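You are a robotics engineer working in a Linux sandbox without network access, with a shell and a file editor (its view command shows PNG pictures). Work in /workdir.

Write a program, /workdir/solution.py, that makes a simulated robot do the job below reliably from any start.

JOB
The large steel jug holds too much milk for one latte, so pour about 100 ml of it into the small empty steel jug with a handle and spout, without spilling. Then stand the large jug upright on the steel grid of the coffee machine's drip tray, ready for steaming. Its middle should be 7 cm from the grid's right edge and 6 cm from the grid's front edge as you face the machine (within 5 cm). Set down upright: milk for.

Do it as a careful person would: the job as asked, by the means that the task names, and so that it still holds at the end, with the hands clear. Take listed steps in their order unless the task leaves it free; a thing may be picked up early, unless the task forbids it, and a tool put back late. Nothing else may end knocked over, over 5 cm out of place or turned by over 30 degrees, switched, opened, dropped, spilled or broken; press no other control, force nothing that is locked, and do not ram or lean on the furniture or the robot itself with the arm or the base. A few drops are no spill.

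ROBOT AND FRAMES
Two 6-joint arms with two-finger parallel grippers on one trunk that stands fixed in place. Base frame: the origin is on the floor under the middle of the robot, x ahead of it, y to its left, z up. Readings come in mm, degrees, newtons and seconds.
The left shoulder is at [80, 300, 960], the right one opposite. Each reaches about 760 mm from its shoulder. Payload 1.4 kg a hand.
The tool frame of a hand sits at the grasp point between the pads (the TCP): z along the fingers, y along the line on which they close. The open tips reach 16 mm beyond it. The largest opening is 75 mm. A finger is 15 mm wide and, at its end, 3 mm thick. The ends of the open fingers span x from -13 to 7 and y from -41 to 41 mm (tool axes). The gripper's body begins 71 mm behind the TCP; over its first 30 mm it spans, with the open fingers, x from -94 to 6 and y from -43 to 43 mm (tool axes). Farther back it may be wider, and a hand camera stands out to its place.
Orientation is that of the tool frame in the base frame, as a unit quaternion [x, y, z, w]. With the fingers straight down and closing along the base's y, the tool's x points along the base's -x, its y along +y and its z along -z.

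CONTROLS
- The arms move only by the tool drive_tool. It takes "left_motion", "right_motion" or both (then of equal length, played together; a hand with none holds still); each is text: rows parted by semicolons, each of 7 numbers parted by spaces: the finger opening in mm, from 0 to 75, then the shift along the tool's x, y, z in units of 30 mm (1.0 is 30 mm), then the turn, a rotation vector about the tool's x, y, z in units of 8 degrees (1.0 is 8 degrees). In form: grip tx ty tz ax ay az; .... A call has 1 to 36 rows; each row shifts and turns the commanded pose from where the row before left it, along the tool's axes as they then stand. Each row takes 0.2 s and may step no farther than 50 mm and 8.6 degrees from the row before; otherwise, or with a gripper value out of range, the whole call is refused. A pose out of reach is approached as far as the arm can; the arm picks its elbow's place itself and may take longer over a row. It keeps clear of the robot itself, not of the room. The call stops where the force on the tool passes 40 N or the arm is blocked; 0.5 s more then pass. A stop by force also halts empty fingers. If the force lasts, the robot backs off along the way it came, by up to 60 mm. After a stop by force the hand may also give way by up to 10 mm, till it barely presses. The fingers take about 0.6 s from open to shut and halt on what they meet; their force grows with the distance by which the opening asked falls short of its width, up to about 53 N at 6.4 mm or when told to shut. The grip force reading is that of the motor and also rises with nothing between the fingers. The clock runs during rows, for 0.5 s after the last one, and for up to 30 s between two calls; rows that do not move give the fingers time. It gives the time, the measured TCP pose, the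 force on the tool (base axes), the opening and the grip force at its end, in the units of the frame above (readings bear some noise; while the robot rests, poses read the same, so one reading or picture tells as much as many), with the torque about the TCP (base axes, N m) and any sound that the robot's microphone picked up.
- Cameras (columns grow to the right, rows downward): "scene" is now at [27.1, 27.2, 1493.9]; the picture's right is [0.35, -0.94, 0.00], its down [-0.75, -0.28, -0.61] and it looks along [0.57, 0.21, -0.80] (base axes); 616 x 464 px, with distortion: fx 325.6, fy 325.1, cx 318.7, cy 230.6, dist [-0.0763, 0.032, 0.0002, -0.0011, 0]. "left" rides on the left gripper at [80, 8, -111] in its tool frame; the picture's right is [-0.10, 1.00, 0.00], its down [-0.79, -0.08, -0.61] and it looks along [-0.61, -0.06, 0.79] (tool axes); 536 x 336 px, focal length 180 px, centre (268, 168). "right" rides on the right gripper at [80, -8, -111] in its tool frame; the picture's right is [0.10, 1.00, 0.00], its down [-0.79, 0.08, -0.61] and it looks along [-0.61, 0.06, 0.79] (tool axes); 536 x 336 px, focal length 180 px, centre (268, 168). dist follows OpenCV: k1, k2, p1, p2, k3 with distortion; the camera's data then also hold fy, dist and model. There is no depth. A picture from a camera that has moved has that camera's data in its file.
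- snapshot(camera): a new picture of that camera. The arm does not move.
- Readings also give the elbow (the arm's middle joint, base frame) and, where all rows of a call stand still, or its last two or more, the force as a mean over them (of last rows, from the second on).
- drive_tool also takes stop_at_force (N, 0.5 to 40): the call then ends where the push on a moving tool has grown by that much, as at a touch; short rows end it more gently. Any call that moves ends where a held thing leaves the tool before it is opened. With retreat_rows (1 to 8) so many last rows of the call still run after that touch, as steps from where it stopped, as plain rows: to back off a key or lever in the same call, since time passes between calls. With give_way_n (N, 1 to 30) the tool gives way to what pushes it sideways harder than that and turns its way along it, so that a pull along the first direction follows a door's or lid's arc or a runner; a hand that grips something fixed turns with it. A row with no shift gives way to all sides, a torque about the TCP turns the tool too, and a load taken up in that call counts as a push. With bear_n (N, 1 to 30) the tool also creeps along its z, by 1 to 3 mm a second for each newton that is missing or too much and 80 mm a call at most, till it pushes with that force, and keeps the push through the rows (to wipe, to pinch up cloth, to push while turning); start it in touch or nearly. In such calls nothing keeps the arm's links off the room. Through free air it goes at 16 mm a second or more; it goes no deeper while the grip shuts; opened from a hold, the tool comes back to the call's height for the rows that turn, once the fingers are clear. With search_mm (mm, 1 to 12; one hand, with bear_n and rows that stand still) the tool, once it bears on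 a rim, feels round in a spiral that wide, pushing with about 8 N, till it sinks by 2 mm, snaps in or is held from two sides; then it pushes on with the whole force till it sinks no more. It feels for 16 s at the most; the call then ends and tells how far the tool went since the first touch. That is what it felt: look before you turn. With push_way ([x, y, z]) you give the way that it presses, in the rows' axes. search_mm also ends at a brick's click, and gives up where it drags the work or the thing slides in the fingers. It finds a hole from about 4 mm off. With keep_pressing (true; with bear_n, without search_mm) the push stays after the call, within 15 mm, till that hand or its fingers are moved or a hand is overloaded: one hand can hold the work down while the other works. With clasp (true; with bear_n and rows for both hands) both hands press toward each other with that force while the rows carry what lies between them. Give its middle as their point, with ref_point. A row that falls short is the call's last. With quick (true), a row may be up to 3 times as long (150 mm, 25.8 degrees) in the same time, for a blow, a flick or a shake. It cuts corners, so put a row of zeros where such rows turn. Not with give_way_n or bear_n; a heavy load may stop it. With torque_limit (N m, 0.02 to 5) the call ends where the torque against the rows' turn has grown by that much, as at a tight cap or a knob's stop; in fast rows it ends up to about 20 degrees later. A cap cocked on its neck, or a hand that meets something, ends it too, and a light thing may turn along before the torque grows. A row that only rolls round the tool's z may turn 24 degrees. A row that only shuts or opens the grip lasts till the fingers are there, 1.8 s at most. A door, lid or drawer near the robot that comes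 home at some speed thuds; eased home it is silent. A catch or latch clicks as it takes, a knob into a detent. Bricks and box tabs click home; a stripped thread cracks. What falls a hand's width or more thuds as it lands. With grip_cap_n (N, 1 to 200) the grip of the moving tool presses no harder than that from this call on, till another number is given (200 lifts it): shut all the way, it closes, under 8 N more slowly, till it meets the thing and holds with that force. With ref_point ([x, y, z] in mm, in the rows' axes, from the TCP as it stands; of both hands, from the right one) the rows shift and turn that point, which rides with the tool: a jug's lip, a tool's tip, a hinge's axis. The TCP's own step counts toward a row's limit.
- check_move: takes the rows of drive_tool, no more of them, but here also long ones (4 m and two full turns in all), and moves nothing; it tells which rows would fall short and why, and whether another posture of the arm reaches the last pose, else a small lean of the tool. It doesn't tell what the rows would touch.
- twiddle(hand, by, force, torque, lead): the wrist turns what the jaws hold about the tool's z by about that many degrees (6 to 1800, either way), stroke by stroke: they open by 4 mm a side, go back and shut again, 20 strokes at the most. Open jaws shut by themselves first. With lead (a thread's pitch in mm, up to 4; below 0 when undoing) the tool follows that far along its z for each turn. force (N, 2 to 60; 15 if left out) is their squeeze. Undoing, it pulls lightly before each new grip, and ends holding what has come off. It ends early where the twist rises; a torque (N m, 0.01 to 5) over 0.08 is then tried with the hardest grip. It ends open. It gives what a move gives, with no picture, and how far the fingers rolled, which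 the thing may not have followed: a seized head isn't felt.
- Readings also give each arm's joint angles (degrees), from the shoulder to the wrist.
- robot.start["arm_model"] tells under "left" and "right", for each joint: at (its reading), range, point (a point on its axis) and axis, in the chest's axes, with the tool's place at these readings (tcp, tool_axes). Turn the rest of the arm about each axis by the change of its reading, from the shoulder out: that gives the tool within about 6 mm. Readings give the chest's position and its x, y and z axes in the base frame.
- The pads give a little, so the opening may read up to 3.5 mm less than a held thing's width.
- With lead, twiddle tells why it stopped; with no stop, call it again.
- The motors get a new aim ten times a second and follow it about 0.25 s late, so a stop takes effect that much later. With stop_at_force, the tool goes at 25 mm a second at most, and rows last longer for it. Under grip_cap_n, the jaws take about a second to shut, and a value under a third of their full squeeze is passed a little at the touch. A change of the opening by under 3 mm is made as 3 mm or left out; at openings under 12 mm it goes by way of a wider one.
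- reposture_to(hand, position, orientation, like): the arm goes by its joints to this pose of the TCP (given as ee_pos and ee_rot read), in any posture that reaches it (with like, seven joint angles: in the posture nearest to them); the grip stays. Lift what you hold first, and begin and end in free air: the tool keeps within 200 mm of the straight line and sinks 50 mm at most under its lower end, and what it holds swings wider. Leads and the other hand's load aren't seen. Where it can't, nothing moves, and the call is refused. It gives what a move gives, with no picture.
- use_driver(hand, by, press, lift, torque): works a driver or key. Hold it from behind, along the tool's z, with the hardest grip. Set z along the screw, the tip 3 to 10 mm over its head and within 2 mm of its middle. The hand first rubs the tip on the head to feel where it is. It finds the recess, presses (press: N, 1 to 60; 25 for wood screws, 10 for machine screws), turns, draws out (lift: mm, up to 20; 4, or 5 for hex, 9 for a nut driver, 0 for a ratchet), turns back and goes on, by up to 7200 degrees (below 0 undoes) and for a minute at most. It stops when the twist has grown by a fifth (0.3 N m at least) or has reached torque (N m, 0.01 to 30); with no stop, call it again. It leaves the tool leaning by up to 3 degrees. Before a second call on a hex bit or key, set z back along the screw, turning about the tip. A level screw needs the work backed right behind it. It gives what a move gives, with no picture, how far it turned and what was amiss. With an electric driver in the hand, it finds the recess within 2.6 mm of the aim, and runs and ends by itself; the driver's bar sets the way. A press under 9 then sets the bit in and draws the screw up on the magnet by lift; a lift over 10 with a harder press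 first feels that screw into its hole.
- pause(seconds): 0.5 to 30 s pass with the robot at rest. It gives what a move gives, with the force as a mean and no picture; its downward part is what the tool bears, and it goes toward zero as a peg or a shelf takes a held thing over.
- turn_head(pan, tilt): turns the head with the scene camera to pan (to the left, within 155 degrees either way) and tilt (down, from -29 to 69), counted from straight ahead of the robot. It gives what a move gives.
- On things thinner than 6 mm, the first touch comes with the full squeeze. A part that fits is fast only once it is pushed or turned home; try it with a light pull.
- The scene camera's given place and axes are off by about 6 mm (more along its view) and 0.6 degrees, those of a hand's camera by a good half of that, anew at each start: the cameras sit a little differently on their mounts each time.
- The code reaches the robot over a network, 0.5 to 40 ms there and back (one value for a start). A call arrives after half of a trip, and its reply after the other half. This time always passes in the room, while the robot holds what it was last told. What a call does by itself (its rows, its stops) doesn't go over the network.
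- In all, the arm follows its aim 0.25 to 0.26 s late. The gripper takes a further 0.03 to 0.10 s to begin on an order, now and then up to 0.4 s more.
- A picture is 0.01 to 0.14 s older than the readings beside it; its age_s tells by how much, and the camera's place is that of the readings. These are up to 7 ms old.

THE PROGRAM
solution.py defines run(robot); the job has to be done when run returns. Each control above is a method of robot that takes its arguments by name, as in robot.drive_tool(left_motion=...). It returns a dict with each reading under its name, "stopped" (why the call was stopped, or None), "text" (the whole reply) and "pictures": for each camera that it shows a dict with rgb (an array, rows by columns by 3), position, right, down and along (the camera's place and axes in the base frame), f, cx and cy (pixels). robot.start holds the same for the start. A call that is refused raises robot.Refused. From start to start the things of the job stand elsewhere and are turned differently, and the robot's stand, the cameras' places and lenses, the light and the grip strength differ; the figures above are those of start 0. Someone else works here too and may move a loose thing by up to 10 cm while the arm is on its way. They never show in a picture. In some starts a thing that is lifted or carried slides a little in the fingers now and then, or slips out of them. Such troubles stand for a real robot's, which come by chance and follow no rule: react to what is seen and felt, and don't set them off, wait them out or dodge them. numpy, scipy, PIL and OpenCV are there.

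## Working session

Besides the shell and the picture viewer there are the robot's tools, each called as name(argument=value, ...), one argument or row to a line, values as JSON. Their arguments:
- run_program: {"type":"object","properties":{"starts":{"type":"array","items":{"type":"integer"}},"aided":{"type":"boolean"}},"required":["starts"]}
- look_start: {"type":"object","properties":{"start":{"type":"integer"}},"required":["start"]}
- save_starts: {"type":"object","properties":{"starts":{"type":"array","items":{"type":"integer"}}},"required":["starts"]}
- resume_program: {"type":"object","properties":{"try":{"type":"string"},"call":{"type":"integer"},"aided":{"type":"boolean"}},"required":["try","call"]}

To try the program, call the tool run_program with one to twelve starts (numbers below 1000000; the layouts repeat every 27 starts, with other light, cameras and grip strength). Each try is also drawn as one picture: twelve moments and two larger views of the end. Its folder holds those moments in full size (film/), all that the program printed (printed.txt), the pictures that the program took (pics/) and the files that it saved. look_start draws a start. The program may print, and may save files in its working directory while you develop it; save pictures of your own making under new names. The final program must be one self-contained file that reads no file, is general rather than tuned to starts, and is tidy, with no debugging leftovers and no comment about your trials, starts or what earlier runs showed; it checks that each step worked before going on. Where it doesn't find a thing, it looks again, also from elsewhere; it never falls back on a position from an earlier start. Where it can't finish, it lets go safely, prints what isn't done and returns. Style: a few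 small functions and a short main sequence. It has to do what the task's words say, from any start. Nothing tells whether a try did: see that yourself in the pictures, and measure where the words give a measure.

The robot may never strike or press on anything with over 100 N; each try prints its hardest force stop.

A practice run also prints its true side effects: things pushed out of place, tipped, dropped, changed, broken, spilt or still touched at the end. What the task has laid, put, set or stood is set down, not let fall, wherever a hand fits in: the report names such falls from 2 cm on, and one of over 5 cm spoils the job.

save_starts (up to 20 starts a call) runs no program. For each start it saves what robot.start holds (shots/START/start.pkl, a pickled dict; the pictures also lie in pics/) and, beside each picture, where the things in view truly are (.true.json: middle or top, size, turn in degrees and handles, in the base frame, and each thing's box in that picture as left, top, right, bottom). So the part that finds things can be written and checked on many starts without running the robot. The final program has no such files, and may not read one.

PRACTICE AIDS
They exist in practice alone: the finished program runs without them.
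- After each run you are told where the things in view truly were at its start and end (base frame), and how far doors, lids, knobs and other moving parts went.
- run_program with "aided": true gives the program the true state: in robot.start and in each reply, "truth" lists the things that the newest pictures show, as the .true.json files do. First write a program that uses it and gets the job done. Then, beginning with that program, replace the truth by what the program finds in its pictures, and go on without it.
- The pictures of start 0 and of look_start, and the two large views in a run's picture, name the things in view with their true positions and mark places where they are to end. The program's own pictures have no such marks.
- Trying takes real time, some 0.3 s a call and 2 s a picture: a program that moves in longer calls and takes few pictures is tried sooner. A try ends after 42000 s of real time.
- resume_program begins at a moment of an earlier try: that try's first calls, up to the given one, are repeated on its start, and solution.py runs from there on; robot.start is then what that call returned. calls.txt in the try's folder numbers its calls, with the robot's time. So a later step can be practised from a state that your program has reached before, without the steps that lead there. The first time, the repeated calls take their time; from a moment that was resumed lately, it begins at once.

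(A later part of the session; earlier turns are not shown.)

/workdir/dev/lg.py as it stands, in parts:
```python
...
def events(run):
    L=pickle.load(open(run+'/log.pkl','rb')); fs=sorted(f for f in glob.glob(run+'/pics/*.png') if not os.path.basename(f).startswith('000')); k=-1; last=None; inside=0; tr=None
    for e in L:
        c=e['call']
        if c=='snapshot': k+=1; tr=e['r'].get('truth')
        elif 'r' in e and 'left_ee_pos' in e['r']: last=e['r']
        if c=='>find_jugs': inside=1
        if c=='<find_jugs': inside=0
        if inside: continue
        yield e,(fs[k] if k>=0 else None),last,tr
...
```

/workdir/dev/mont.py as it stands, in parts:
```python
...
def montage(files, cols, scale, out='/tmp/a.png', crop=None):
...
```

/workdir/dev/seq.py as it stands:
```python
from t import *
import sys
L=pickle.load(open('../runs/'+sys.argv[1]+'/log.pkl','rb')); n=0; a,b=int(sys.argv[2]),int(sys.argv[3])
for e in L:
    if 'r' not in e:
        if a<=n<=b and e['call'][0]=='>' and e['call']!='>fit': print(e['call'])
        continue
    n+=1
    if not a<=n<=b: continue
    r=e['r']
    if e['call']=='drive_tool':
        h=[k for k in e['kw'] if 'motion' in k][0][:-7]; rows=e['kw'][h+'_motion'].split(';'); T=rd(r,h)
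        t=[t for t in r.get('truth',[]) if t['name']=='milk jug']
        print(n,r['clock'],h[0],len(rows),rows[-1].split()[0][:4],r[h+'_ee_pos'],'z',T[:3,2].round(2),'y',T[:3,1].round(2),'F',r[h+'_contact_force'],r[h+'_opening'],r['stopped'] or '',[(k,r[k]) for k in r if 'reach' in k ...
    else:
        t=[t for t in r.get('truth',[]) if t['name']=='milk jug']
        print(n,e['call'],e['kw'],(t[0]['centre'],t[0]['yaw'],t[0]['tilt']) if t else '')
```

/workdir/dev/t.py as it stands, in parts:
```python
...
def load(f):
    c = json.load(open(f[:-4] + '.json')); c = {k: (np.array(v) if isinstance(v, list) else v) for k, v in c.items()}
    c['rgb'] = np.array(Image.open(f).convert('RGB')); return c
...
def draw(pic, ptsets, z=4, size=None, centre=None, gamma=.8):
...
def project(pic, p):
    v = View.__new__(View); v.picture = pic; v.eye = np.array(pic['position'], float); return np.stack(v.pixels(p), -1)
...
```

run_program(
  starts=[0,2,4,5,11,13],
  aided=true,
)

```text
start 0: the program ran to its end; ended at 249 s after 99 calls; force stops 0; side effects: none; picture: runs/015_start0/film.png
truly, at the start (base frame, mm): milk jug middle [411.0, -17.0, 955.0], turned -180.0 degrees; small milk jug middle [571.0, 259.0, 945.0], turned 8.0 degrees; brewing spot top [792.0, 122.0, 961.0], turned -90.0 degrees; top coffee cabinet drawer middle [555.0, 100.0, 771.0], slid to 0.0 (shut 0.0, open 475.0)
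truly, at the end (base frame, mm): milk jug middle [775.0, 133.0, 1016.0], turned 112.0 degrees; small milk jug middle [571.0, 259.0, 945.0], turned 8.0 degrees; brewing spot top [792.0, 122.0, 961.0], turned -90.0 degrees
truly, parts that move: top coffee cabinet drawer slides from 0 (shut) to 475 (open) mm: 0 at the start, 0 to 0 on the way, 0 at the end; steam wand turns from 0 (shut) to 45 (open) degrees: -0 at the start, -0 to -0 on the way, -0 at the end; two-cup button slides from 0 (shut) to 2 (open) mm: -0 at the start, -0 to -0 on the way, -0 at the end; one-cup button slides from 0 (shut) to 2 (open) mm: -0 at the start, -0 to -0 on the way, -0 at the end; program button slides from 0 (shut) to 2 (open) mm: -0 at the start, -0 to -0 on the way, -0 at the end; dose dial turns from 0 (shut) to 60 (open) degrees: 60 at the start, 60 to 60 on the way, 60 at the end; grind button slides from 0 (shut) to 2 (open) mm: -0 at the start, -0 to -0 on the way, -0 at the end; power button slides from 0 (shut) to 2 (open) mm: -0 at the start, -0 to -0 on the way, -0 at the end
Poured so far: 61 ml
Poured so far: 98 ml
Done: about 98 ml are poured, and the large jug stands on the grid.
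no peek

start 2: the program ran to its end; ended at 303 s after 126 calls; force stops 0; side effects: none; picture: runs/015_start2/film.png
truly, at the start (base frame, mm): milk jug middle [553.0, 3.0, 955.0], turned -148.0 degrees; small milk jug middle [399.0, 222.0, 945.0], turned -98.0 degrees; brewing spot top [792.0, 122.0, 961.0], turned -90.0 degrees; top coffee cabinet drawer middle [555.0, 100.0, 771.0], slid to 0.0 (shut 0.0, open 475.0)
truly, at the end (base frame, mm): milk jug middle [765.0, 123.0, 1016.0], turned -133.0 degrees; small milk jug middle [399.0, 222.0, 945.0], turned -98.0 degrees; grind button middle [746.0, 224.0, 1168.0], slid to -0.0 (shut 0.0, open 2.0); dose dial middle [743.0, 181.0, 1176.0], turned to 60.0 degrees (shut 0.0, open 60.0); power button middle [752.0, 224.0, 1192.0], slid to -0.0 (shut 0.0, open 2.0); program button middle [749.0, 136.0, 1180.0], slid to -0.0 (shut 0.0, open 2.0); one-cup button middle [749.0, 105.0, 1180.0], slid to -0.0 (shut 0.0, open 2.0); drip tray middle [774.0, 181.0, 935.0], turned -90.0 degrees; two-cup button middle [749.0, 74.0, 1180.0], slid to -0.0 (shut 0.0, open 2.0); steam wand middle [757.0, 54.0, 1097.0], turned to -0.0 degrees (shut 0.0, open 45.0); top coffee cabinet drawer middle [555.0, 100.0, 771.0], slid to 0.0 (shut 0.0, open 475.0); drip grid middle [790.0, 181.0, 959.0], turned -90.0 degrees; dosing cup middle [807.0, 251.0, 1001.0], turned -90.0 degrees; tumbler middle [735.0, 410.0, 946.0], turned -90.0 degrees; steam dial middle [818.0, 24.0, 1185.0], turned to 0.0 degrees (shut 0.0, open 60.0); espresso cup middle [835.0, 75.0, 1263.0], turned -150.0 degrees
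truly, parts that move: top coffee cabinet drawer slides from 0 (shut) to 475 (open) mm: 0 at the start, 0 to 0 on the way, 0 at the end; steam wand turns from 0 (shut) to 45 (open) degrees: -0 at the start, -0 to -0 on the way, -0 at the end; two-cup button slides from 0 (shut) to 2 (open) mm: -0 at the start, -0 to -0 on the way, -0 at the end; one-cup button slides from 0 (shut) to 2 (open) mm: -0 at the start, -0 to -0 on the way, -0 at the end; program button slides from 0 (shut) to 2 (open) mm: -0 at the start, -0 to -0 on the way, -0 at the end; dose dial turns from 0 (shut) to 60 (open) degrees: 60 at the start, 60 to 60 on the way, 60 at the end; grind button slides from 0 (shut) to 2 (open) mm: -0 at the start, -0 to -0 on the way, -0 at the end; power button slides from 0 (shut) to 2 (open) mm: -0 at the start, -0 to -0 on the way, -0 at the end
Looking again: the left arm stopped: stopped in row 4 (left hand): the held thing left the tool; the commanded pose is now the measured one
Poured so far: 68 ml
Poured so far: 101 ml
Done: about 101 ml are poured, and the large jug stands on the grid.
PEEK 0.34 100 0.094

start 4: the program ran to its end; ended at 293 s after 112 calls; force stops 0; side effects: none; picture: runs/015_start4/film.png
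truly, at the start (base frame, mm): milk jug middle [533.0, -11.0, 955.0], turned -137.0 degrees; small milk jug middle [383.0, 248.0, 945.0], turned -159.0 degrees; brewing spot top [792.0, 122.0, 961.0], turned -90.0 degrees; top coffee cabinet drawer middle [555.0, 100.0, 771.0], slid to 0.0 (shut 0.0, open 475.0)
truly, at the end (base frame, mm): milk jug middle [773.0, 142.0, 1016.0], turned 112.0 degrees; small milk jug middle [383.0, 248.0, 945.0], turned -159.0 degrees; grind button middle [746.0, 224.0, 1168.0], slid to -0.0 (shut 0.0, open 2.0); dose dial middle [743.0, 181.0, 1176.0], turned to 60.0 degrees (shut 0.0, open 60.0); power button middle [752.0, 224.0, 1192.0], slid to -0.0 (shut 0.0, open 2.0); program button middle [749.0, 136.0, 1180.0], slid to -0.0 (shut 0.0, open 2.0); one-cup button middle [749.0, 105.0, 1180.0], slid to -0.0 (shut 0.0, open 2.0); drip tray middle [774.0, 181.0, 935.0], turned -90.0 degrees; two-cup button middle [749.0, 74.0, 1180.0], slid to -0.0 (shut 0.0, open 2.0); steam wand middle [757.0, 53.0, 1097.0], turned to -0.0 degrees (shut 0.0, open 45.0); top coffee cabinet drawer middle [555.0, 100.0, 771.0], slid to 0.0 (shut 0.0, open 475.0); drip grid middle [790.0, 181.0, 959.0], turned -90.0 degrees; dosing cup middle [807.0, 251.0, 1001.0], turned -90.0 degrees; tumbler middle [735.0, 410.0, 946.0], turned -90.0 degrees; steam dial middle [818.0, 24.0, 1185.0], turned to 0.0 degrees (shut 0.0, open 60.0); grind size dial middle [860.0, 338.0, 1190.0], turned to -60.0 degrees (shut 0.0, open 60.0)
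truly, parts that move: top coffee cabinet drawer slides from 0 (shut) to 475 (open) mm: 0 at the start, 0 to 0 on the way, 0 at the end; steam wand turns from 0 (shut) to 45 (open) degrees: -0 at the start, -0 to -0 on the way, -0 at the end; two-cup button slides from 0 (shut) to 2 (open) mm: -0 at the start, -0 to -0 on the way, -0 at the end; one-cup button slides from 0 (shut) to 2 (open) mm: -0 at the start, -0 to -0 on the way, -0 at the end; program button slides from 0 (shut) to 2 (open) mm: -0 at the start, -0 to -0 on the way, -0 at the end; dose dial turns from 0 (shut) to 60 (open) degrees: 60 at the start, 60 to 60 on the way, 60 at the end; grind button slides from 0 (shut) to 2 (open) mm: -0 at the start, -0 to -0 on the way, -0 at the end; steam dial turns from 0 (shut) to 60 (open) degrees: 0 at the start, 0 to 0 on the way, 0 at the end
Poured so far: 34 ml
Poured so far: 89 ml
Poured so far: 112 ml
Done: about 112 ml are poured, and the large jug stands on the grid.
PEEK 0.29 133 0.157

start 5: the program ran to its end; ended at 44 s after 26 calls; force stops 0; side effects: none; picture: runs/015_start5/film.png
truly, at the start (base frame, mm): milk jug middle [608.0, 108.0, 955.0], turned 84.0 degrees; small milk jug middle [392.0, 268.0, 945.0], turned 96.0 degrees; brewing spot top [792.0, 122.0, 961.0], turned -90.0 degrees; top coffee cabinet drawer middle [555.0, 100.0, 771.0], slid to 0.0 (shut 0.0, open 475.0)
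truly, at the end (base frame, mm): milk jug middle [608.0, 108.0, 955.0], turned 84.0 degrees; small milk jug middle [392.0, 268.0, 945.0], turned 96.0 degrees; brewing spot top [792.0, 122.0, 961.0], turned -90.0 degrees
truly, parts that move: top coffee cabinet drawer slides from 0 (shut) to 475 (open) mm: 0 at the start, 0 to 0 on the way, 0 at the end
Looking again: no hand can get at the jug
Looking again: no hand can get at the jug
Looking again: no hand can get at the jug
Looking again: no hand can get at the jug
Looking again: no hand can get at the jug
Looking again: no hand can get at the jug
Looking again: no hand can get at the jug
Looking again: no hand can get at the jug
Not done: only about 0 of 100 ml are poured.
Not done: the large jug isn't seen standing on the grid.

start 11: the program ran to its end; ended at 200 s after 80 calls; force stops 0; side effects: spilled 5 ml or g; something was spilt; picture: runs/015_start11/film.png
truly, at the start (base frame, mm): milk jug middle [463.0, -100.0, 955.0], turned -46.0 degrees; small milk jug middle [500.0, 172.0, 945.0], turned 152.0 degrees; brewing spot top [792.0, 72.0, 961.0], turned -90.0 degrees; top coffee cabinet drawer middle [555.0, 50.0, 771.0], slid to 0.0 (shut 0.0, open 475.0); tumbler middle [735.0, 360.0, 946.0], turned -90.0 degrees
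truly, at the end (base frame, mm): milk jug middle [755.0, 66.0, 1016.0], turned -135.0 degrees; small milk jug middle [500.0, 172.0, 945.0], turned 152.0 degrees
truly, parts that move: top coffee cabinet drawer slides from 0 (shut) to 475 (open) mm: 0 at the start, 0 to 0 on the way, 0 at the end; steam wand turns from 0 (shut) to 45 (open) degrees: -0 at the start, -0 to -0 on the way, -0 at the end; two-cup button slides from 0 (shut) to 2 (open) mm: -0 at the start, -0 to -0 on the way, -0 at the end; one-cup button slides from 0 (shut) to 2 (open) mm: -0 at the start, -0 to -0 on the way, -0 at the end; program button slides from 0 (shut) to 2 (open) mm: -0 at the start, -0 to -0 on the way, -0 at the end; steam dial turns from 0 (shut) to 60 (open) degrees: 0 at the start, 0 to 0 on the way, 0 at the end; dose dial turns from 0 (shut) to 60 (open) degrees: 60 at the start, 60 to 60 on the way, 60 at the end; grind button slides from 0 (shut) to 2 (open) mm: -0 at the start, -0 to -0 on the way, -0 at the end
Poured so far: 67 ml
Poured so far: 107 ml
Done: about 107 ml are poured, and the large jug stands on the grid.
no peek

start 13: the program ran to its end; ended at 241 s after 100 calls; force stops 0; side effects: none; picture: runs/015_start13/film.png
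truly, at the start (base frame, mm): milk jug middle [504.0, -342.0, 955.0], turned 22.0 degrees; small milk jug middle [623.0, 1.0, 945.0], turned -112.0 degrees; brewing spot top [792.0, -178.0, 961.0], turned -90.0 degrees; kitchen scale tare button middle [634.0, 515.0, 919.0], slid to -0.0 (shut 0.0, open 2.0); portafilter middle [691.0, 350.0, 930.0], turned -90.0 degrees
truly, at the end (base frame, mm): milk jug middle [760.0, -173.0, 1016.0], turned -138.0 degrees; small milk jug middle [623.0, 1.0, 945.0], turned -112.0 degrees
truly, parts that move: kitchen scale tare button slides from 0 (shut) to 2 (open) mm: -0 at the start, -0 to -0 on the way, -0 at the end; steam wand turns from 0 (shut) to 45 (open) degrees: -0 at the start, -0 to -0 on the way, -0 at the end; two-cup button slides from 0 (shut) to 2 (open) mm: -0 at the start, -0 to -0 on the way, -0 at the end; one-cup button slides from 0 (shut) to 2 (open) mm: -0 at the start, -0 to -0 on the way, -0 at the end; program button slides from 0 (shut) to 2 (open) mm: -0 at the start, -0 to -0 on the way, -0 at the end; dose dial turns from 0 (shut) to 60 (open) degrees: 60 at the start, 60 to 60 on the way, 60 at the end; top coffee cabinet drawer slides from 0 (shut) to 475 (open) mm: 0 at the start, 0 to 0 on the way, 0 at the end; grind button slides from 0 (shut) to 2 (open) mm: -0 at the start, -0 to -0 on the way, -0 at the end
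Poured so far: 51 ml
Poured so far: 97 ml
Done: about 97 ml are poured, and the large jug stands on the grid.
no peek
```

```bash
cd /workdir/dev; python lg.py 015_start0 015_start2 015_start4 015_start11 015_start13 | grep -v -E "bias|smal|>set_down|^open" | cut -c1-200; python lg.py 015_start5 | head -4
```

```text
== 015_start0
006_s survey ['[580. 274. 945.] 8 0.0 m 0.39', '[426.  -8. 955.] -178 0.0 m 0.43'] true [411.0, -17.0, 955.0] -180.0 0
plan 11.5 3 [483. 102. 955.] -72 0.0
011_l jug_ m 0.47 d [-11. -12.   3.] [-1.  0.  1.] [416. -21. 958.] -177 1.4 
013_l jug_ m 0.44 d [-2.  2.  2.] [1. 1. 0.] [414. -19. 960.] -176 0.8 
shut 31.1 2.9 true [411.0, -20.0, 955.0] -177.0 1
035_s survey ['[581. 274. 945.] 8 0.0 m 0.39', '[487.  96. 955.] -69 0.0 m 0.46'] true [473.0, 85.0, 955.0] -71.0 0
plan 6.5 11 [430. 111. 955.] 24 0.0
039_r jug_ m 0.42 d [-15.  -9.   0.] [-1.  1.  0.] [472.  88. 955.] -68 1.2 
042_r jug_ m 0.40 d [-5.  2. -1.] [-0. -0. -0.] [467.  89. 954.] -68 1.3 
shut 87.2 2.9 true [473.0, 84.0, 955.0] -72.0 0
063_s survey ['[580. 274. 945.] 8 0.0 m 0.40', '[429. 130. 955.] 20 0.0 m 0.44'] true [417.0, 120.0, 955.0] 20.0 0
plan 3.0 1 False
067_l jug_ m 0.43 d [ -4. -15.   1.] [1. 1. 1.] [425. 116. 957.] 20 1.3 
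070_l jug_ m 0.33 d [-5.  3.  1.] [ 1. -1. -1.] [421. 119. 958.] 19 2.5 
shut 141.4 2.9 true [419.0, 121.0, 956.0] 18.0 2
080_s bare m 0.54 d [ 1. -8. -2.] [ 0. -0. -1.] [ 272.    2. 1151.] 10 0.6 true [258.0, -1.0, 1154.0] 11.0 1
080_s MILK 241 0.187
083_s bare m 0.40 d [-1. 12.  2.] [ 0. -0. -2.] [ 578.  352. 1073.] 82 0.5 true [567.0, 338.0, 1074.0] 84.0 1
086_s bare m 0.45 d [-0. -1.  2.] [-0. -0.  5.] [ 580.  359. 1055.] 91 42.3 true [572.0, 349.0, 1058.0] 86.0 43
tip [ 42.4  57.4 186.1] reached 57.4
094_s bare m 0.52 d [ 5. -8. -3.] [-0.  0. -1.] [ 274.    2. 1149.] 10 1.0 true [260.0, -2.0, 1153.0] 9.0 0
094_s MILK 180 0.191
097_s bare m 0.45 d [-7.  7.  2.] [ 0.  0. -1.] [ 558.  347. 1075.] 95 0.3 true [552.0, 335.0, 1076.0] 94.0 1
099_s bare m 0.44 d [7. 6. 0.] [ 0. -0.  2.] [ 568.  362. 1052.] 98 47.1 true [555.0, 350.0, 1057.0] 94.0 48
tip [ 47.2  61.2 141.1] reached 61.2
107_s bare m 0.51 d [  0. -10.  -2.] [-0. -0. -1.] [ 271.    3. 1152.] 10 0.8 true [257.0, -3.0, 1154.0] 9.0 1
107_s MILK 143 0.129
>stand_on_grid
110_s bare m 0.41 d [2. 6. 1.] [-0. -0. -4.] [ 646.  159. 1092.] 93 0.1 true [632.0, 146.0, 1092.0] 96.0 1
122_s jug_ m 0.38 d [5. 3. 0.] [0. 0. 1.] [ 797.  150. 1016.] 111 0.0 
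== 015_start2
006_s survey ['[400. 233. 945.] -95 0.0 m 0.41', '[556.  10. 955.] -147 0.0 m 0.38'] true [553.0, 3.0, 955.0] -148.0 0
plan 17.2 18 [410.  18. 955.] 168 0.0
009_l jug_ m 0.35 d [ 5. -7. 16.] [-2.  0.  0.] [561.   3. 971.] -147 1.8 
012_l jug_ m 0.44 d [-1.  0.  0.] [ 1.  1. -1.] [559.   3. 971.] -148 1.4 
shut 29.2 5.1 true [565.0, -6.0, 958.0] -134.0 5
STOP 33.9 stopped in row 4 (left hand): the held thing left the tool; the commanded pose is now the measured one [] [548.4, 26.2, 1078.5] [31.8, 25.1, 0.0, 68.7, 28.4, 100.6, 7.8]
031_s survey ['[400. 233. 945.] -97 0.0 m 0.41', '[545.   1. 955.] -139 0.0 m 0.41'] true [543.0, -4.0, 955.0] -140.0 0
plan 12.1 3 [483. 118. 955.] -72 0.0
035_l jug_ m 0.48 d [ -9. -12.  -5.] [-2. -3.  2.] [541. -10. 966.] -137 0.4 
037_l jug_ m 0.39 d [-5.  6.  2.] [2. 0. 1.] [537.  -5. 968.] -136 1.5 
shut 71.2 2.8 true [543.0, -5.0, 955.0] -138.0 0
059_s survey ['[400. 233. 945.] -97 0.0 m 0.41', '[495. 119. 955.] -74 0.0 m 0.43'] true [492.0, 112.0, 955.0] -76.0 0
plan 7.9 9 False
064_r jug_ m 0.46 d [-7. -6.  7.] [-3.  4. -2.] [487. 114. 961.] -76 5.1 
066_r jug_ m 0.36 d [-4.  1.  1.] [ 0. -0.  0.] [485. 109. 964.] -76 4.7 
shut 124.3 2.8 true [492.0, 112.0, 956.0] -76.0 1
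078_s bare m 0.48 d [ 2.  7. -3.] [ 0. -0. -0.] [ 273.   14. 1152.] -12 1.6 true [264.0, 7.0, 1162.0] -15.0 3
078_s MILK 251 0.102
081_s bare m 0.43 d [ 1. -1.  1.] [ 0. -0. -1.] [ 457.  199. 1075.] -37 0.7 true [450.0, 191.0, 1074.0] -39.0 3
084_s bare m 0.49 d [-3.  1.  1.] [ 0. -0.  1.] [ 469.  190. 1055.] -35 41.5 true [467.0, 178.0, 1057.0] -37.0 41
tip [ 41.5  56.5 195.9] reached 56.5
093_s bare m 0.47 d [ 1.  0. -1.] [ 0. -0. -1.] [ 271.    8. 1154.] -12 2.1 true [262.0, 2.0, 1162.0] -15.0 4
093_s MILK 183 0.096
096_s bare m 0.43 d [-1.  0.  1.] [-0. -0. -5.] [ 454.  200. 1075.] -41 0.4 true [450.0, 192.0, 1075.0] -39.0 3
099_s bare m 0.46 d [-1. -0.  1.] [-0.  0.  4.] [ 473.  191. 1056.] -31 46.2 true [471.0, 179.0, 1060.0] -31.0 46
tip [ 46.3  59.5 150.9] reached 59.5
106_s bare m 0.48 d [-1. -1.  1.] [-0.  0. -0.] [ 269.    5. 1155.] -24 1.9 true [262.0, -1.0, 1160.0] -25.0 4
106_s MILK 150 0.097
>stand_aside
122_s survey ['[400. 233. 945.] -97 0.0 m 0.39', '[482. 167. 955.] -77 0.0 m 0.38'] true [478.0, 161.0, 955.0] -77.0 0
plan 2.1 3 False
125_l jug_ m 0.39 d [-15. -15.  -1.] [-1. -1.  1.] [466. 155. 961.] -75 1.7 
128_l jug_ m 0.39 d [-3.  1. -1.] [-0. -1.  1.] [463. 156. 959.] -75 2.8 
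shut 254.0 2.8 true [479.0, 159.0, 955.0] -76.0 1
>stand_on_grid
136_s bare m 0.37 d [ 4. -1.  0.] [-0.  0. -1.] [ 640.  130. 1089.] -85 0.3 true [631.0, 123.0, 1091.0] -84.0 1
148_s jug_ m 0.40 d [-6. -3.  0.] [ 0.  0. -6.] [ 771.  128. 1016.] -138 0.0 
151_l jug_ m 0.34 d [  6. -15.  -4.] [ 0. -0. -3.] [407. 222. 947.] -99 1.5 
151_l MILK 180 0.094
== 015_start4
006_s survey ['[393. 258. 945.] -170 0.0 m 0.38', '[549. -11. 955.] -134 0.0 m 0.43'] true [533.0, -11.0, 955.0] -137.0 0
plan 10.2 5 [485. 107. 955.] -60 0.0
011_l jug_ m 0.43 d [-10.  -3.  -2.] [-2. -2. -4.] [537. -13. 954.] -138 2.9 
013_l jug_ m 0.41 d [-2.  1.  1.] [ 2. -0.  0.] [539. -12. 953.] -137 2.2 
shut 31.4 2.8 true [534.0, -12.0, 955.0] -137.0 0
034_s survey ['[394. 255. 945.] -157 0.0 m 0.39', '[482. 108. 955.] -60 0.0 m 0.42'] true [469.0, 105.0, 955.0] -60.0 0
plan 7.1 11 [ 490. -123.  955.] 0 0.0
038_r jug_ m 0.44 d [-9. -5. 11.] [-0. -0. -2.] [472. 102. 966.] -62 0.5 
040_r jug_ m 0.39 d [-1.  1. -2.] [-1.  0.  1.] [470. 103. 964.] -61 0.9 
shut 85.9 2.8 true [471.0, 104.0, 955.0] -56.0 0
064_s survey ['[394. 256. 945.] -157 0.0 m 0.40', '[ 483. -141.  955.] 3 0.0 m 0.41'] true [472.0, -137.0, 955.0] 4.0 0
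plan 2.6 0 False
067_l jug_ m 0.45 d [-4. -1.  4.] [ 3. -0. -1.] [ 475. -141.  962.] 1 3.8 
069_l jug_ m 0.33 d [-1.  3. -2.] [ 0. -0. -0.] [ 478. -138.  961.] 1 3.8 
shut 138.8 2.8 true [474.0, -138.0, 957.0] -1.0 2
080_s bare m 0.53 d [-7. -2.  2.] [ 0.  0. -2.] [ 268.    9. 1154.] 11 0.9 true [260.0, 9.0, 1154.0] 10.0 1
080_s MILK 242 0.130
082_s bare m 0.45 d [10.  9.  4.] [-0.  0. -1.] [ 434.  338. 1077.] 72 1.0 true [418.0, 330.0, 1080.0] 72.0 1
084_s bare m 0.48 d [-1.  7.  2.] [ 0. -0.  0.] [ 426.  350. 1057.] 72 42.6 true [412.0, 340.0, 1063.0] 73.0 42
tip [ 42.3  57.3 187.3] reached 57.3
093_s bare m 0.50 d [-10. -16.   2.] [-0.  0. -1.] [ 260.   -6. 1153.] 10 0.6 true [253.0, -6.0, 1153.0] 12.0 1
093_s MILK 209 0.187
095_s bare m 0.42 d [12.  9.  4.] [ 0. -0.  6.] [ 445.  331. 1078.] 66 0.9 true [430.0, 323.0, 1081.0] 62.0 0
097_s bare m 0.50 d [-0.  7.  3.] [ 0.  0. -0.] [ 443.  342. 1055.] 59 44.7 true [430.0, 331.0, 1060.0] 54.0 44
tip [ 45.2  63.4 142.3] reached 63.4
106_s bare m 0.51 d [ -9. -15.   3.] [-0. -0. -3.] [ 263.   -5. 1154.] 21 1.1 true [257.0, -4.0, 1152.0] 20.0 1
106_s MILK 153 0.173
109_s bare m 0.45 d [10. 10.  4.] [0. 0. 0.] [ 432.  333. 1076.] 72 0.7 true [417.0, 325.0, 1079.0] 71.0 1
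111_s bare m 0.51 d [1. 6. 2.] [-0. -0.  1.] [ 429.  346. 1054.] 74 50.5 true [415.0, 335.0, 1060.0] 71.0 50
tip [ 50.2  64.7 142.3] reached 64.7
118_s bare m 0.51 d [ -9. -15.   4.] [-0. -0. -2.] [ 262.   -6. 1154.] 10 0.8 true [256.0, -6.0, 1152.0] 9.0 1
118_s MILK 130 0.149
>stand_on_grid
121_s bare m 0.38 d [19.  6.  4.] [-0.  0. -5.] [ 672.  147. 1093.] 91 0.4 true [647.0, 144.0, 1094.0] 96.0 1
133_s jug_ m 0.38 d [4. 2. 0.] [ 0.  0. -2.] [ 805.  144. 1016.] 106 0.0 
136_l jug_ m 0.29 d [ -1. -12. -11.] [-2. -2. -4.] [383. 245. 938.] -160 4.0 
136_l MILK 241 0.157
== 015_start11
006_s survey ['[507. 178. 945.] 150 0.0 m 0.41', '[470. -94. 955.] -44 0.0 m 0.45'] true [463.0, -100.0, 955.0] -46.0 0
plan 8.1 9 False
010_r jug_ m 0.45 d [-23.  -4.  25.] [2. 1. 0.] [447. -98. 980.] -43 2.2 
012_r jug_ m 0.40 d [-3. -2. -2.] [ 0. -1. -0.] [ 443. -104.  977.] -44 1.5 
shut 30.2 2.9 true [464.0, -100.0, 955.0] -45.0 1
023_s bare m 0.47 d [-14.  -9.   0.] [-0.  0. 13.] [ 259.   -0. 1152.] 1 0.2 true [256.0, -4.0, 1149.0] 4.0 1
023_s MILK 240 0.212
027_s bare m 0.37 d [9. 9. 0.] [-0.  0. -2.] [ 579.  142. 1076.] -38 0.1 true [575.0, 134.0, 1072.0] -37.0 1
031_s bare m 0.44 d [-3. -4. -3.] [-0.  0. -0.] [ 582.  119. 1063.] -36 42.6 true [583.0, 113.0, 1058.0] -34.0 42
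tip [ 42.5  57.5 184.9] reached 57.5
041_s bare m 0.45 d [-6. -1.  0.] [-0. -0.  5.] [ 271.    5. 1149.] -7 0.5 true [267.0, 0.0, 1145.0] -9.0 1
041_s MILK 173 0.212
045_s bare m 0.36 d [11.  1. -1.] [-0. -0. -0.] [ 581.  135. 1075.] -37 0.4 true [574.0, 129.0, 1072.0] -38.0 2
048_s bare m 0.45 d [-1. -4. -3.] [ 0. -0.  1.] [ 585.  122. 1057.] -34 46.9 true [583.0, 115.0, 1054.0] -36.0 47
tip [ 47.3  60.7 139.9] reached 60.7
057_s bare m 0.49 d [-8.  1. -3.] [ 0. -0. -0.] [ 267.    8. 1145.] -0 0.5 true [260.0, 2.0, 1145.0] 0.0 1
057_s MILK 133 0.128
>stand_aside
075_s survey ['[508. 179. 945.] 150 0.0 m 0.39', '[496.  39. 955.] -85 0.0 m 0.45'] true [487.0, 33.0, 955.0] -84.0 0
plan 2.5 3 False
078_l jug_ m 0.45 d [-19.   1.   5.] [-2.  1.  2.] [477.  40. 960.] -83 2.0 
080_l jug_ m 0.42 d [-4. -2.  1.] [1. 1. 1.] [473.  36. 961.] -82 1.7 
shut 160.2 2.7 true [488.0, 32.0, 955.0] -84.0 0
>stand_on_grid
092_s bare m 0.42 d [11. -0. -1.] [ 0. -0.  1.] [ 653.   77. 1089.] -84 0.0 true [635.0, 71.0, 1091.0] -87.0 1
104_s jug_ m 0.39 d [-14. -13.   0.] [ 0.  0. -7.] [ 769.   69. 1016.] -139 0.0 
== 015_start13
006_s survey ['[625.   7. 945.] -105 0.0 m 0.40', '[ 505. -341.  955.] 18 0.0 m 0.41'] true [504.0, -342.0, 955.0] 22.0 0
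plan 11.0 8 [ 488. -278.  955.] 36 0.0
009_r jug_ m 0.41 d [-2.  2. 10.] [ 2. -2.  2.] [ 503. -338.  965.] 20 2.4 
011_r jug_ m 0.36 d [-3.  3.  1.] [-1. -0. -1.] [ 499. -335.  966.] 20 2.1 
shut 28.5 2.8 true [507.0, -341.0, 955.0] 20.0 1
031_s survey ['[625.   7. 945.] -105 0.0 m 0.39', '[ 492. -276.  955.] 34 0.0 m 0.42'] true [491.0, -277.0, 955.0] 36.0 0
plan 6.7 2 [ 430. -106.  955.] -24 0.0
035_l jug_ m 0.40 d [ 3. -2. 17.] [-1. -1.  2.] [ 495. -278.  972.] 36 1.4 
037_l jug_ m 0.32 d [-4. -1. -2.] [ 1. -0. -0.] [ 488. -279.  970.] 36 1.8 
shut 75.8 2.8 true [491.0, -277.0, 955.0] 36.0 0
059_s survey ['[625.   7. 945.] -105 0.0 m 0.40', '[ 432. -103.  955.] -20 0.0 m 0.42'] true [430.0, -108.0, 955.0] -21.0 0
plan 3.4 9 False
063_r jug_ m 0.41 d [-14. -10.   0.] [-2. -1.  2.] [ 426. -113.  961.] -18 4.5 
065_r jug_ m 0.36 d [-2. -3.  0.] [-0. -0. -0.] [ 419. -116.  959.] -18 5.1 
shut 127.4 2.8 true [432.0, -107.0, 956.0] -17.0 2
076_s bare m 0.52 d [ 0. 10.  1.] [-0.  0. -1.] [ 274.   14. 1155.] -13 0.5 true [271.0, 8.0, 1154.0] -14.0 0
076_s MILK 203 0.138
079_s bare m 0.37 d [10. -5.  1.] [-0. -0.  2.] [ 670.  -47. 1073.] -58 0.5 true [668.0, -54.0, 1073.0] -63.0 1
082_s bare m 0.41 d [-12.   1.  -1.] [-0. -0.  0.] [ 659.  -60. 1051.] -60 45.8 true [665.0, -69.0, 1050.0] -61.0 46
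tip [ 45.7  60.9 148.5] reached 60.9
093_s bare m 0.50 d [ 5. 11.  0.] [ 0. -0. -6.] [ 278.   14. 1152.] -17 1.2 true [276.0, 8.0, 1151.0] -17.0 1
093_s MILK 152 0.136
096_s bare m 0.41 d [15. -6.  0.] [-0. -0.  1.] [ 677.  -50. 1073.] -59 0.3 true [671.0, -56.0, 1073.0] -63.0 1
099_s bare m 0.39 d [-5. -1. -1.] [-0. -0. -3.] [ 666.  -61. 1047.] -65 50.4 true [665.0, -70.0, 1049.0] -65.0 51
tip [ 50.4  66.  103.5] reached 66.0
108_s bare m 0.48 d [-7. 10.  0.] [0. 0. 1.] [ 268.   13. 1150.] -23 1.3 true [266.0, 6.0, 1149.0] -25.0 1
108_s MILK 106 0.126
>stand_on_grid
111_s bare m 0.36 d [ 11. -26.   1.] [-0. -0.  4.] [ 639. -195. 1090.] -103 0.5 true [632.0, -198.0, 1089.0] -110.0 2
123_s jug_ m 0.37 d [-7. -2.  0.] [ 0.  0. -2.] [ 766. -170. 1016.] -134 0.0 
== 015_start5
006_s survey ['[406. 288. 945.] 92 0.0 m 0.40', '[629. 123. 955.] 80 0.0 m 0.34'] true [608.0, 108.0, 955.0] 84.0 0
plan inf None False
009_s survey ['[406. 287. 945.] 94 0.0 m 0.40', '[629. 123. 955.] 81 0.0 m 0.34'] true [608.0, 108.0, 955.0] 84.0 0
```

```bash
cd /workdir/dev; python - <<'E'
from lg import *
run='../runs/015_start11'
fs=[f for f in sorted(glob.glob(run+'/pics/*scene.png'))][1:]
print([os.path.basename(f) for f in fs]); ims=[]
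for f in fs[:9]:
    pic=load(f); ims.append(draw(pic,[np.array([[0,0,0.]])+[[520,160,960]]],520,170,project(pic,np.array([[520,150,990.]]))[0]))
montage(ims,3,1)
E
python seq.py 015_start11 22 50 | cut -c1-190
```

```text
['006_scene.png', '023_scene.png', '027_scene.png', '031_scene.png', '041_scene.png', '045_scene.png', '048_scene.png', '057_scene.png', '075_scene.png', '092_scene.png', '104_scene.png']
22 50.9 r 20 0.00 [564.3, 99.7, 1144.8] z [0.7 0.7 0.2] y [-0.6  0.3  0.8] F [4.5, 2.3, -5.0] 2.9   ([584.0, 113.0, 1046.0], -32.0, 42)
23 51.8 r 2 0.00 [561.3, 98.0, 1157.0] z [0.7 0.7 0.2] y [-0.6  0.3  0.8] F [8.0, 5.1, -3.5] 2.9   ([583.0, 113.0, 1058.0], -34.0, 42)
24 snapshot {'camera': 'scene'} ([583.0, 113.0, 1058.0], -34.0, 42)
>find
25 54.0 r 6 0.00 [562.5, 101.0, 1146.1] z [0.7 0.7 0.2] y [-0.6  0.3  0.8] F [-1.0, -0.2, -3.1] 2.9   ([584.0, 116.0, 1049.0], -34.0, 43)
26 55.0 r 2 0.00 [565.1, 99.9, 1141.0] z [0.7 0.7 0.2] y [-0.6  0.3  0.8] F [-2.9, -1.8, -4.3] 2.9   ([585.0, 116.0, 1044.0], -33.0, 42)
27 62.3 r 34 0.00 [552.8, 113.7, 1123.8] z [0.7 0.7 0.2] y [-0.7  0.4  0.6] F [6.3, 3.2, -3.6] 2.9   ([587.0, 116.0, 1026.0], -30.0, 57)
28 67.5 r 23 0.00 [584.8, 85.9, 1151.4] z [0.8 0.7 0.1] y [-0.  -0.1  1. ] F [1.1, 0.7, -2.7] 2.9   ([568.0, 128.0, 1075.0], -34.0, 1)
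29 72.1 r 20 0.00 [296.1, -23.7, 1217.1] z [0.4 0.9 0.1] y [-0.  -0.1  1. ] F [2.9, 1.6, -0.8] 2.9   ([267.0, 0.0, 1145.0], -9.0, 1)
30 pause {'seconds': 1.0} ([267.0, 0.0, 1145.0], -9.0, 1)
31 snapshot {'camera': 'scene'} ([267.0, 0.0, 1145.0], -9.0, 1)
>find
>milk_volume
>tip
32 78.7 r 20 0.00 [586.4, 86.1, 1142.6] z [0.8 0.6 0.1] y [-0.  -0.1  1. ] F [-6.7, -4.4, -4.8] 2.9   ([572.0, 127.0, 1065.0], -38.0, 3)
33 79.6 r 2 0.00 [587.3, 86.2, 1149.4] z [0.8 0.6 0.1] y [-0.  -0.1  1. ] F [-5.1, -3.3, -4.4] 2.9   ([574.0, 129.0, 1072.0], -38.0, 2)
34 snapshot {'camera': 'scene'} ([574.0, 129.0, 1072.0], -38.0, 2)
>find
35 85.0 r 22 0.00 [555.5, 102.1, 1152.1] z [0.7 0.6 0.3] y [-0.6  0.4  0.7] F [3.1, 1.6, -2.9] 2.9   ([583.0, 115.0, 1054.0], -36.0, 47)
36 snapshot {'camera': 'scene'} ([583.0, 115.0, 1054.0], -36.0, 47)
>find
37 87.3 r 7 0.00 [553.9, 103.2, 1134.3] z [0.7 0.6 0.3] y [-0.6  0.4  0.7] F [1.4, -0.5, -1.5] 2.9   ([582.0, 117.0, 1038.0], -38.0, 47)
38 94.3 r 32 0.00 [540.7, 116.0, 1125.8] z [0.7 0.7 0.3] y [-0.7  0.5  0.5] F [4.8, 3.2, -4.6] 2.7   ([579.0, 117.0, 1029.0], -32.0, 60)
39 99.5 r 23 0.00 [578.5, 86.9, 1145.8] z [0.8 0.6 0.1] y [-0.  -0.1  1. ] F [4.2, 2.4, -1.1] 2.9   ([563.0, 129.0, 1068.0], -37.0, 1)
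40 103.7 r 18 0.00 [291.2, -14.2, 1215.1] z [0.3 0.9 0. ] y [ 0.  -0.1  1. ] F [0.0, 1.5, -3.1] 2.9   ([260.0, 2.0, 1145.0], 0.0, 1)
41 pause {'seconds': 1.0} ([260.0, 2.0, 1145.0], 0.0, 1)
42 snapshot {'camera': 'scene'} ([260.0, 2.0, 1145.0], 0.0, 1)
>find
>milk_volume
>stand_aside
43 113.0 r 33 0.00 [464.1, -16.9, 1136.4] z [ 1.  -0.2  0. ] y [-0.  -0.1  1. ] F [0.0, -2.7, -5.8] 2.9   ([484.0, 32.0, 1062.0], -84.0, 3)
44 114.0 r 2 0.00 [465.6, -18.6, 1142.4] z [ 1.  -0.2  0. ] y [-0.1 -0.1  1. ] F [-0.1, -1.0, -4.8] 2.9   ([485.0, 34.0, 1069.0], -84.0, 2)
45 116.3 r 9 0.00 [466.4, -18.2, 1042.5] z [ 1.  -0.2  0. ] y [-0.1 -0.1  1. ] F [0.2, 0.4, -1.4] 2.9   ([486.0, 33.0, 971.0], -84.0, 2)
>set_down
46 118.1 r 6 0.00 [466.3, -18.2, 1027.9] z [ 1.  -0.2  0. ] y [-0.1 -0.1  1. ] F [0.1, 0.7, -0.9] 2.9   ([486.0, 32.0, 957.0], -84.0, 2)
47 121.2 r 13 0.00 [466.1, -18.2, 1022.9] z [ 1.  -0.2  0. ] y [-0.1 -0.1  1. ] F [-0.2, 0.0, 1.3] 2.7   ([487.0, 33.0, 955.0], -85.0, 0)
48 122.4 r 3 0.00 [465.5, -17.4, 1023.1] z [ 1.  -0.2  0. ] y [-0.1 -0.1  1. ] F [-0.9, -0.3, 1.2] 2.7   ([487.0, 33.0, 955.0], -85.0, 0)
49 124.1 r 5 42.0 [465.5, -17.2, 1023.3] z [ 1.  -0.2  0. ] y [-0.1 -0.1  1. ] F [-0.1, 0.8, 1.1] 41.8   ([487.0, 33.0, 955.0], -84.0, 0)
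50 126.1 r 7 42.0 [404.7, -2.8, 1019.1] z [ 1.  -0.2  0. ] y [-0.1 -0.1  1. ] F [2.2, 2.1, -1.9] 41.6   ([487.0, 33.0, 955.0], -84.0, 0)
```

View /tmp/a.png

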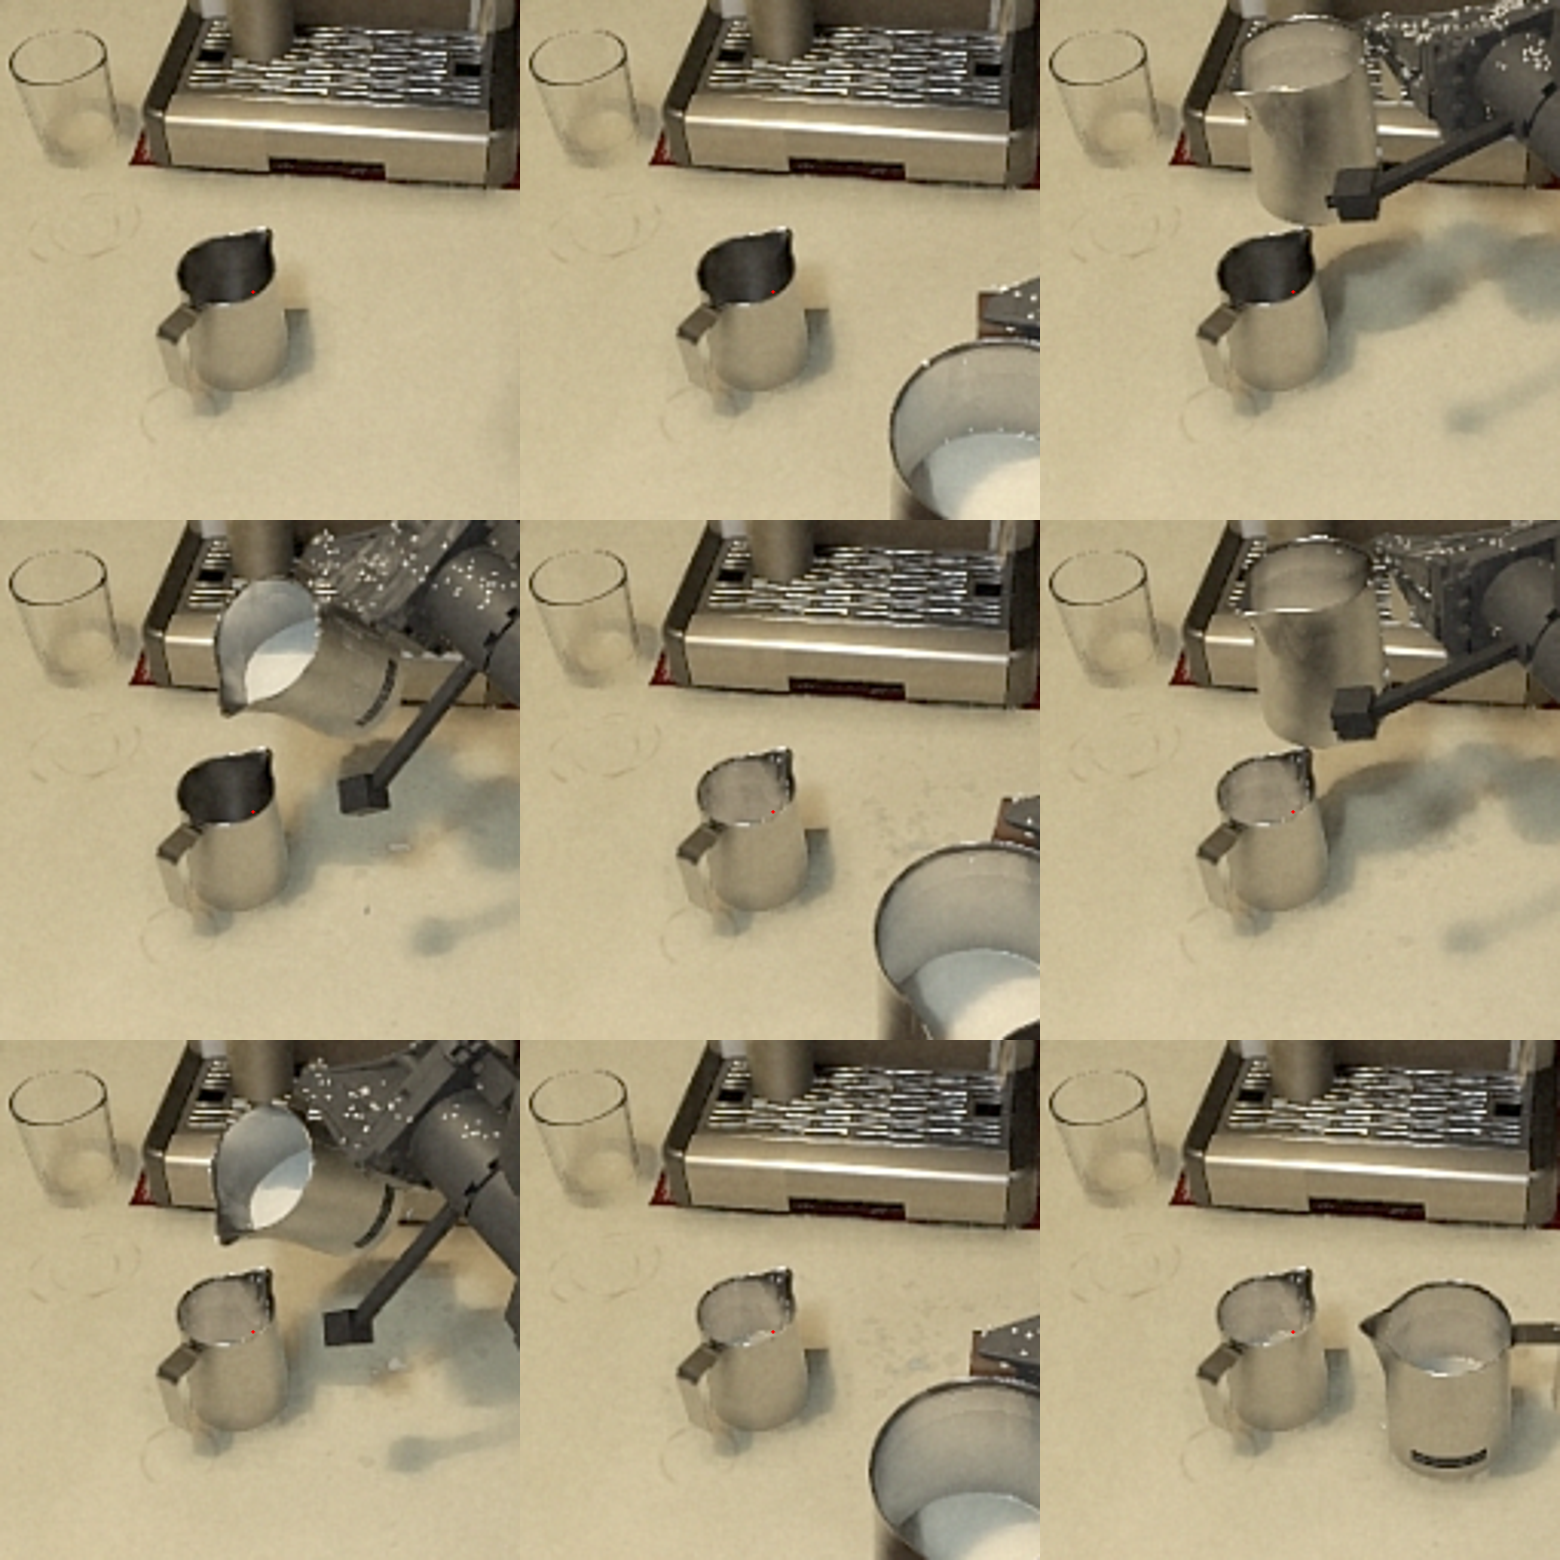

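```bash
cd /workdir/dev; cat > dr.py <<'E'
from lg import *
ims=[]
for run in sys.argv[1:]:
    first=None; last=None; az=None
    for e,f,m,tr in events('../runs/'+run):
        if e['call']=='<find_jugs' and az is None: first=f
        if e['call']=='<tip': S=e['small']; az=1
        if e['call']=='snapshot' and 'scene' in f: last=f
    a,b=load(first),load(last); c=project(b,S[:3,3][None]+[[30,0,20]])[0]
    ims.append(draw(b,[S[:3,3][None]],390,130,c,1.6)); cv2.putText(ims[-1],run,(2,14),0,.5,(255,0,0),1)
montage(ims,4,1)
E
python dr.py 013_start3 013_start22 014_start1 014_start6 014_start12 014_start14 015_start0 015_start2 015_start4 015_start11 015_start13; ls ../runs/015_start11/film; tail -5 ../runs/015_start11/printed.txt
```

```text
00_0s.png
01_21s.png
02_40s.png
03_52s.png
04_67s.png
05_79s.png
06_94s.png
07_105s.png
08_128s.png
09_150s.png
10_180s.png
11_200s.png
Poured so far: 67 ml
Poured so far: 107 ml
Done: about 107 ml are poured, and the large jug stands on the grid.
no peek
```

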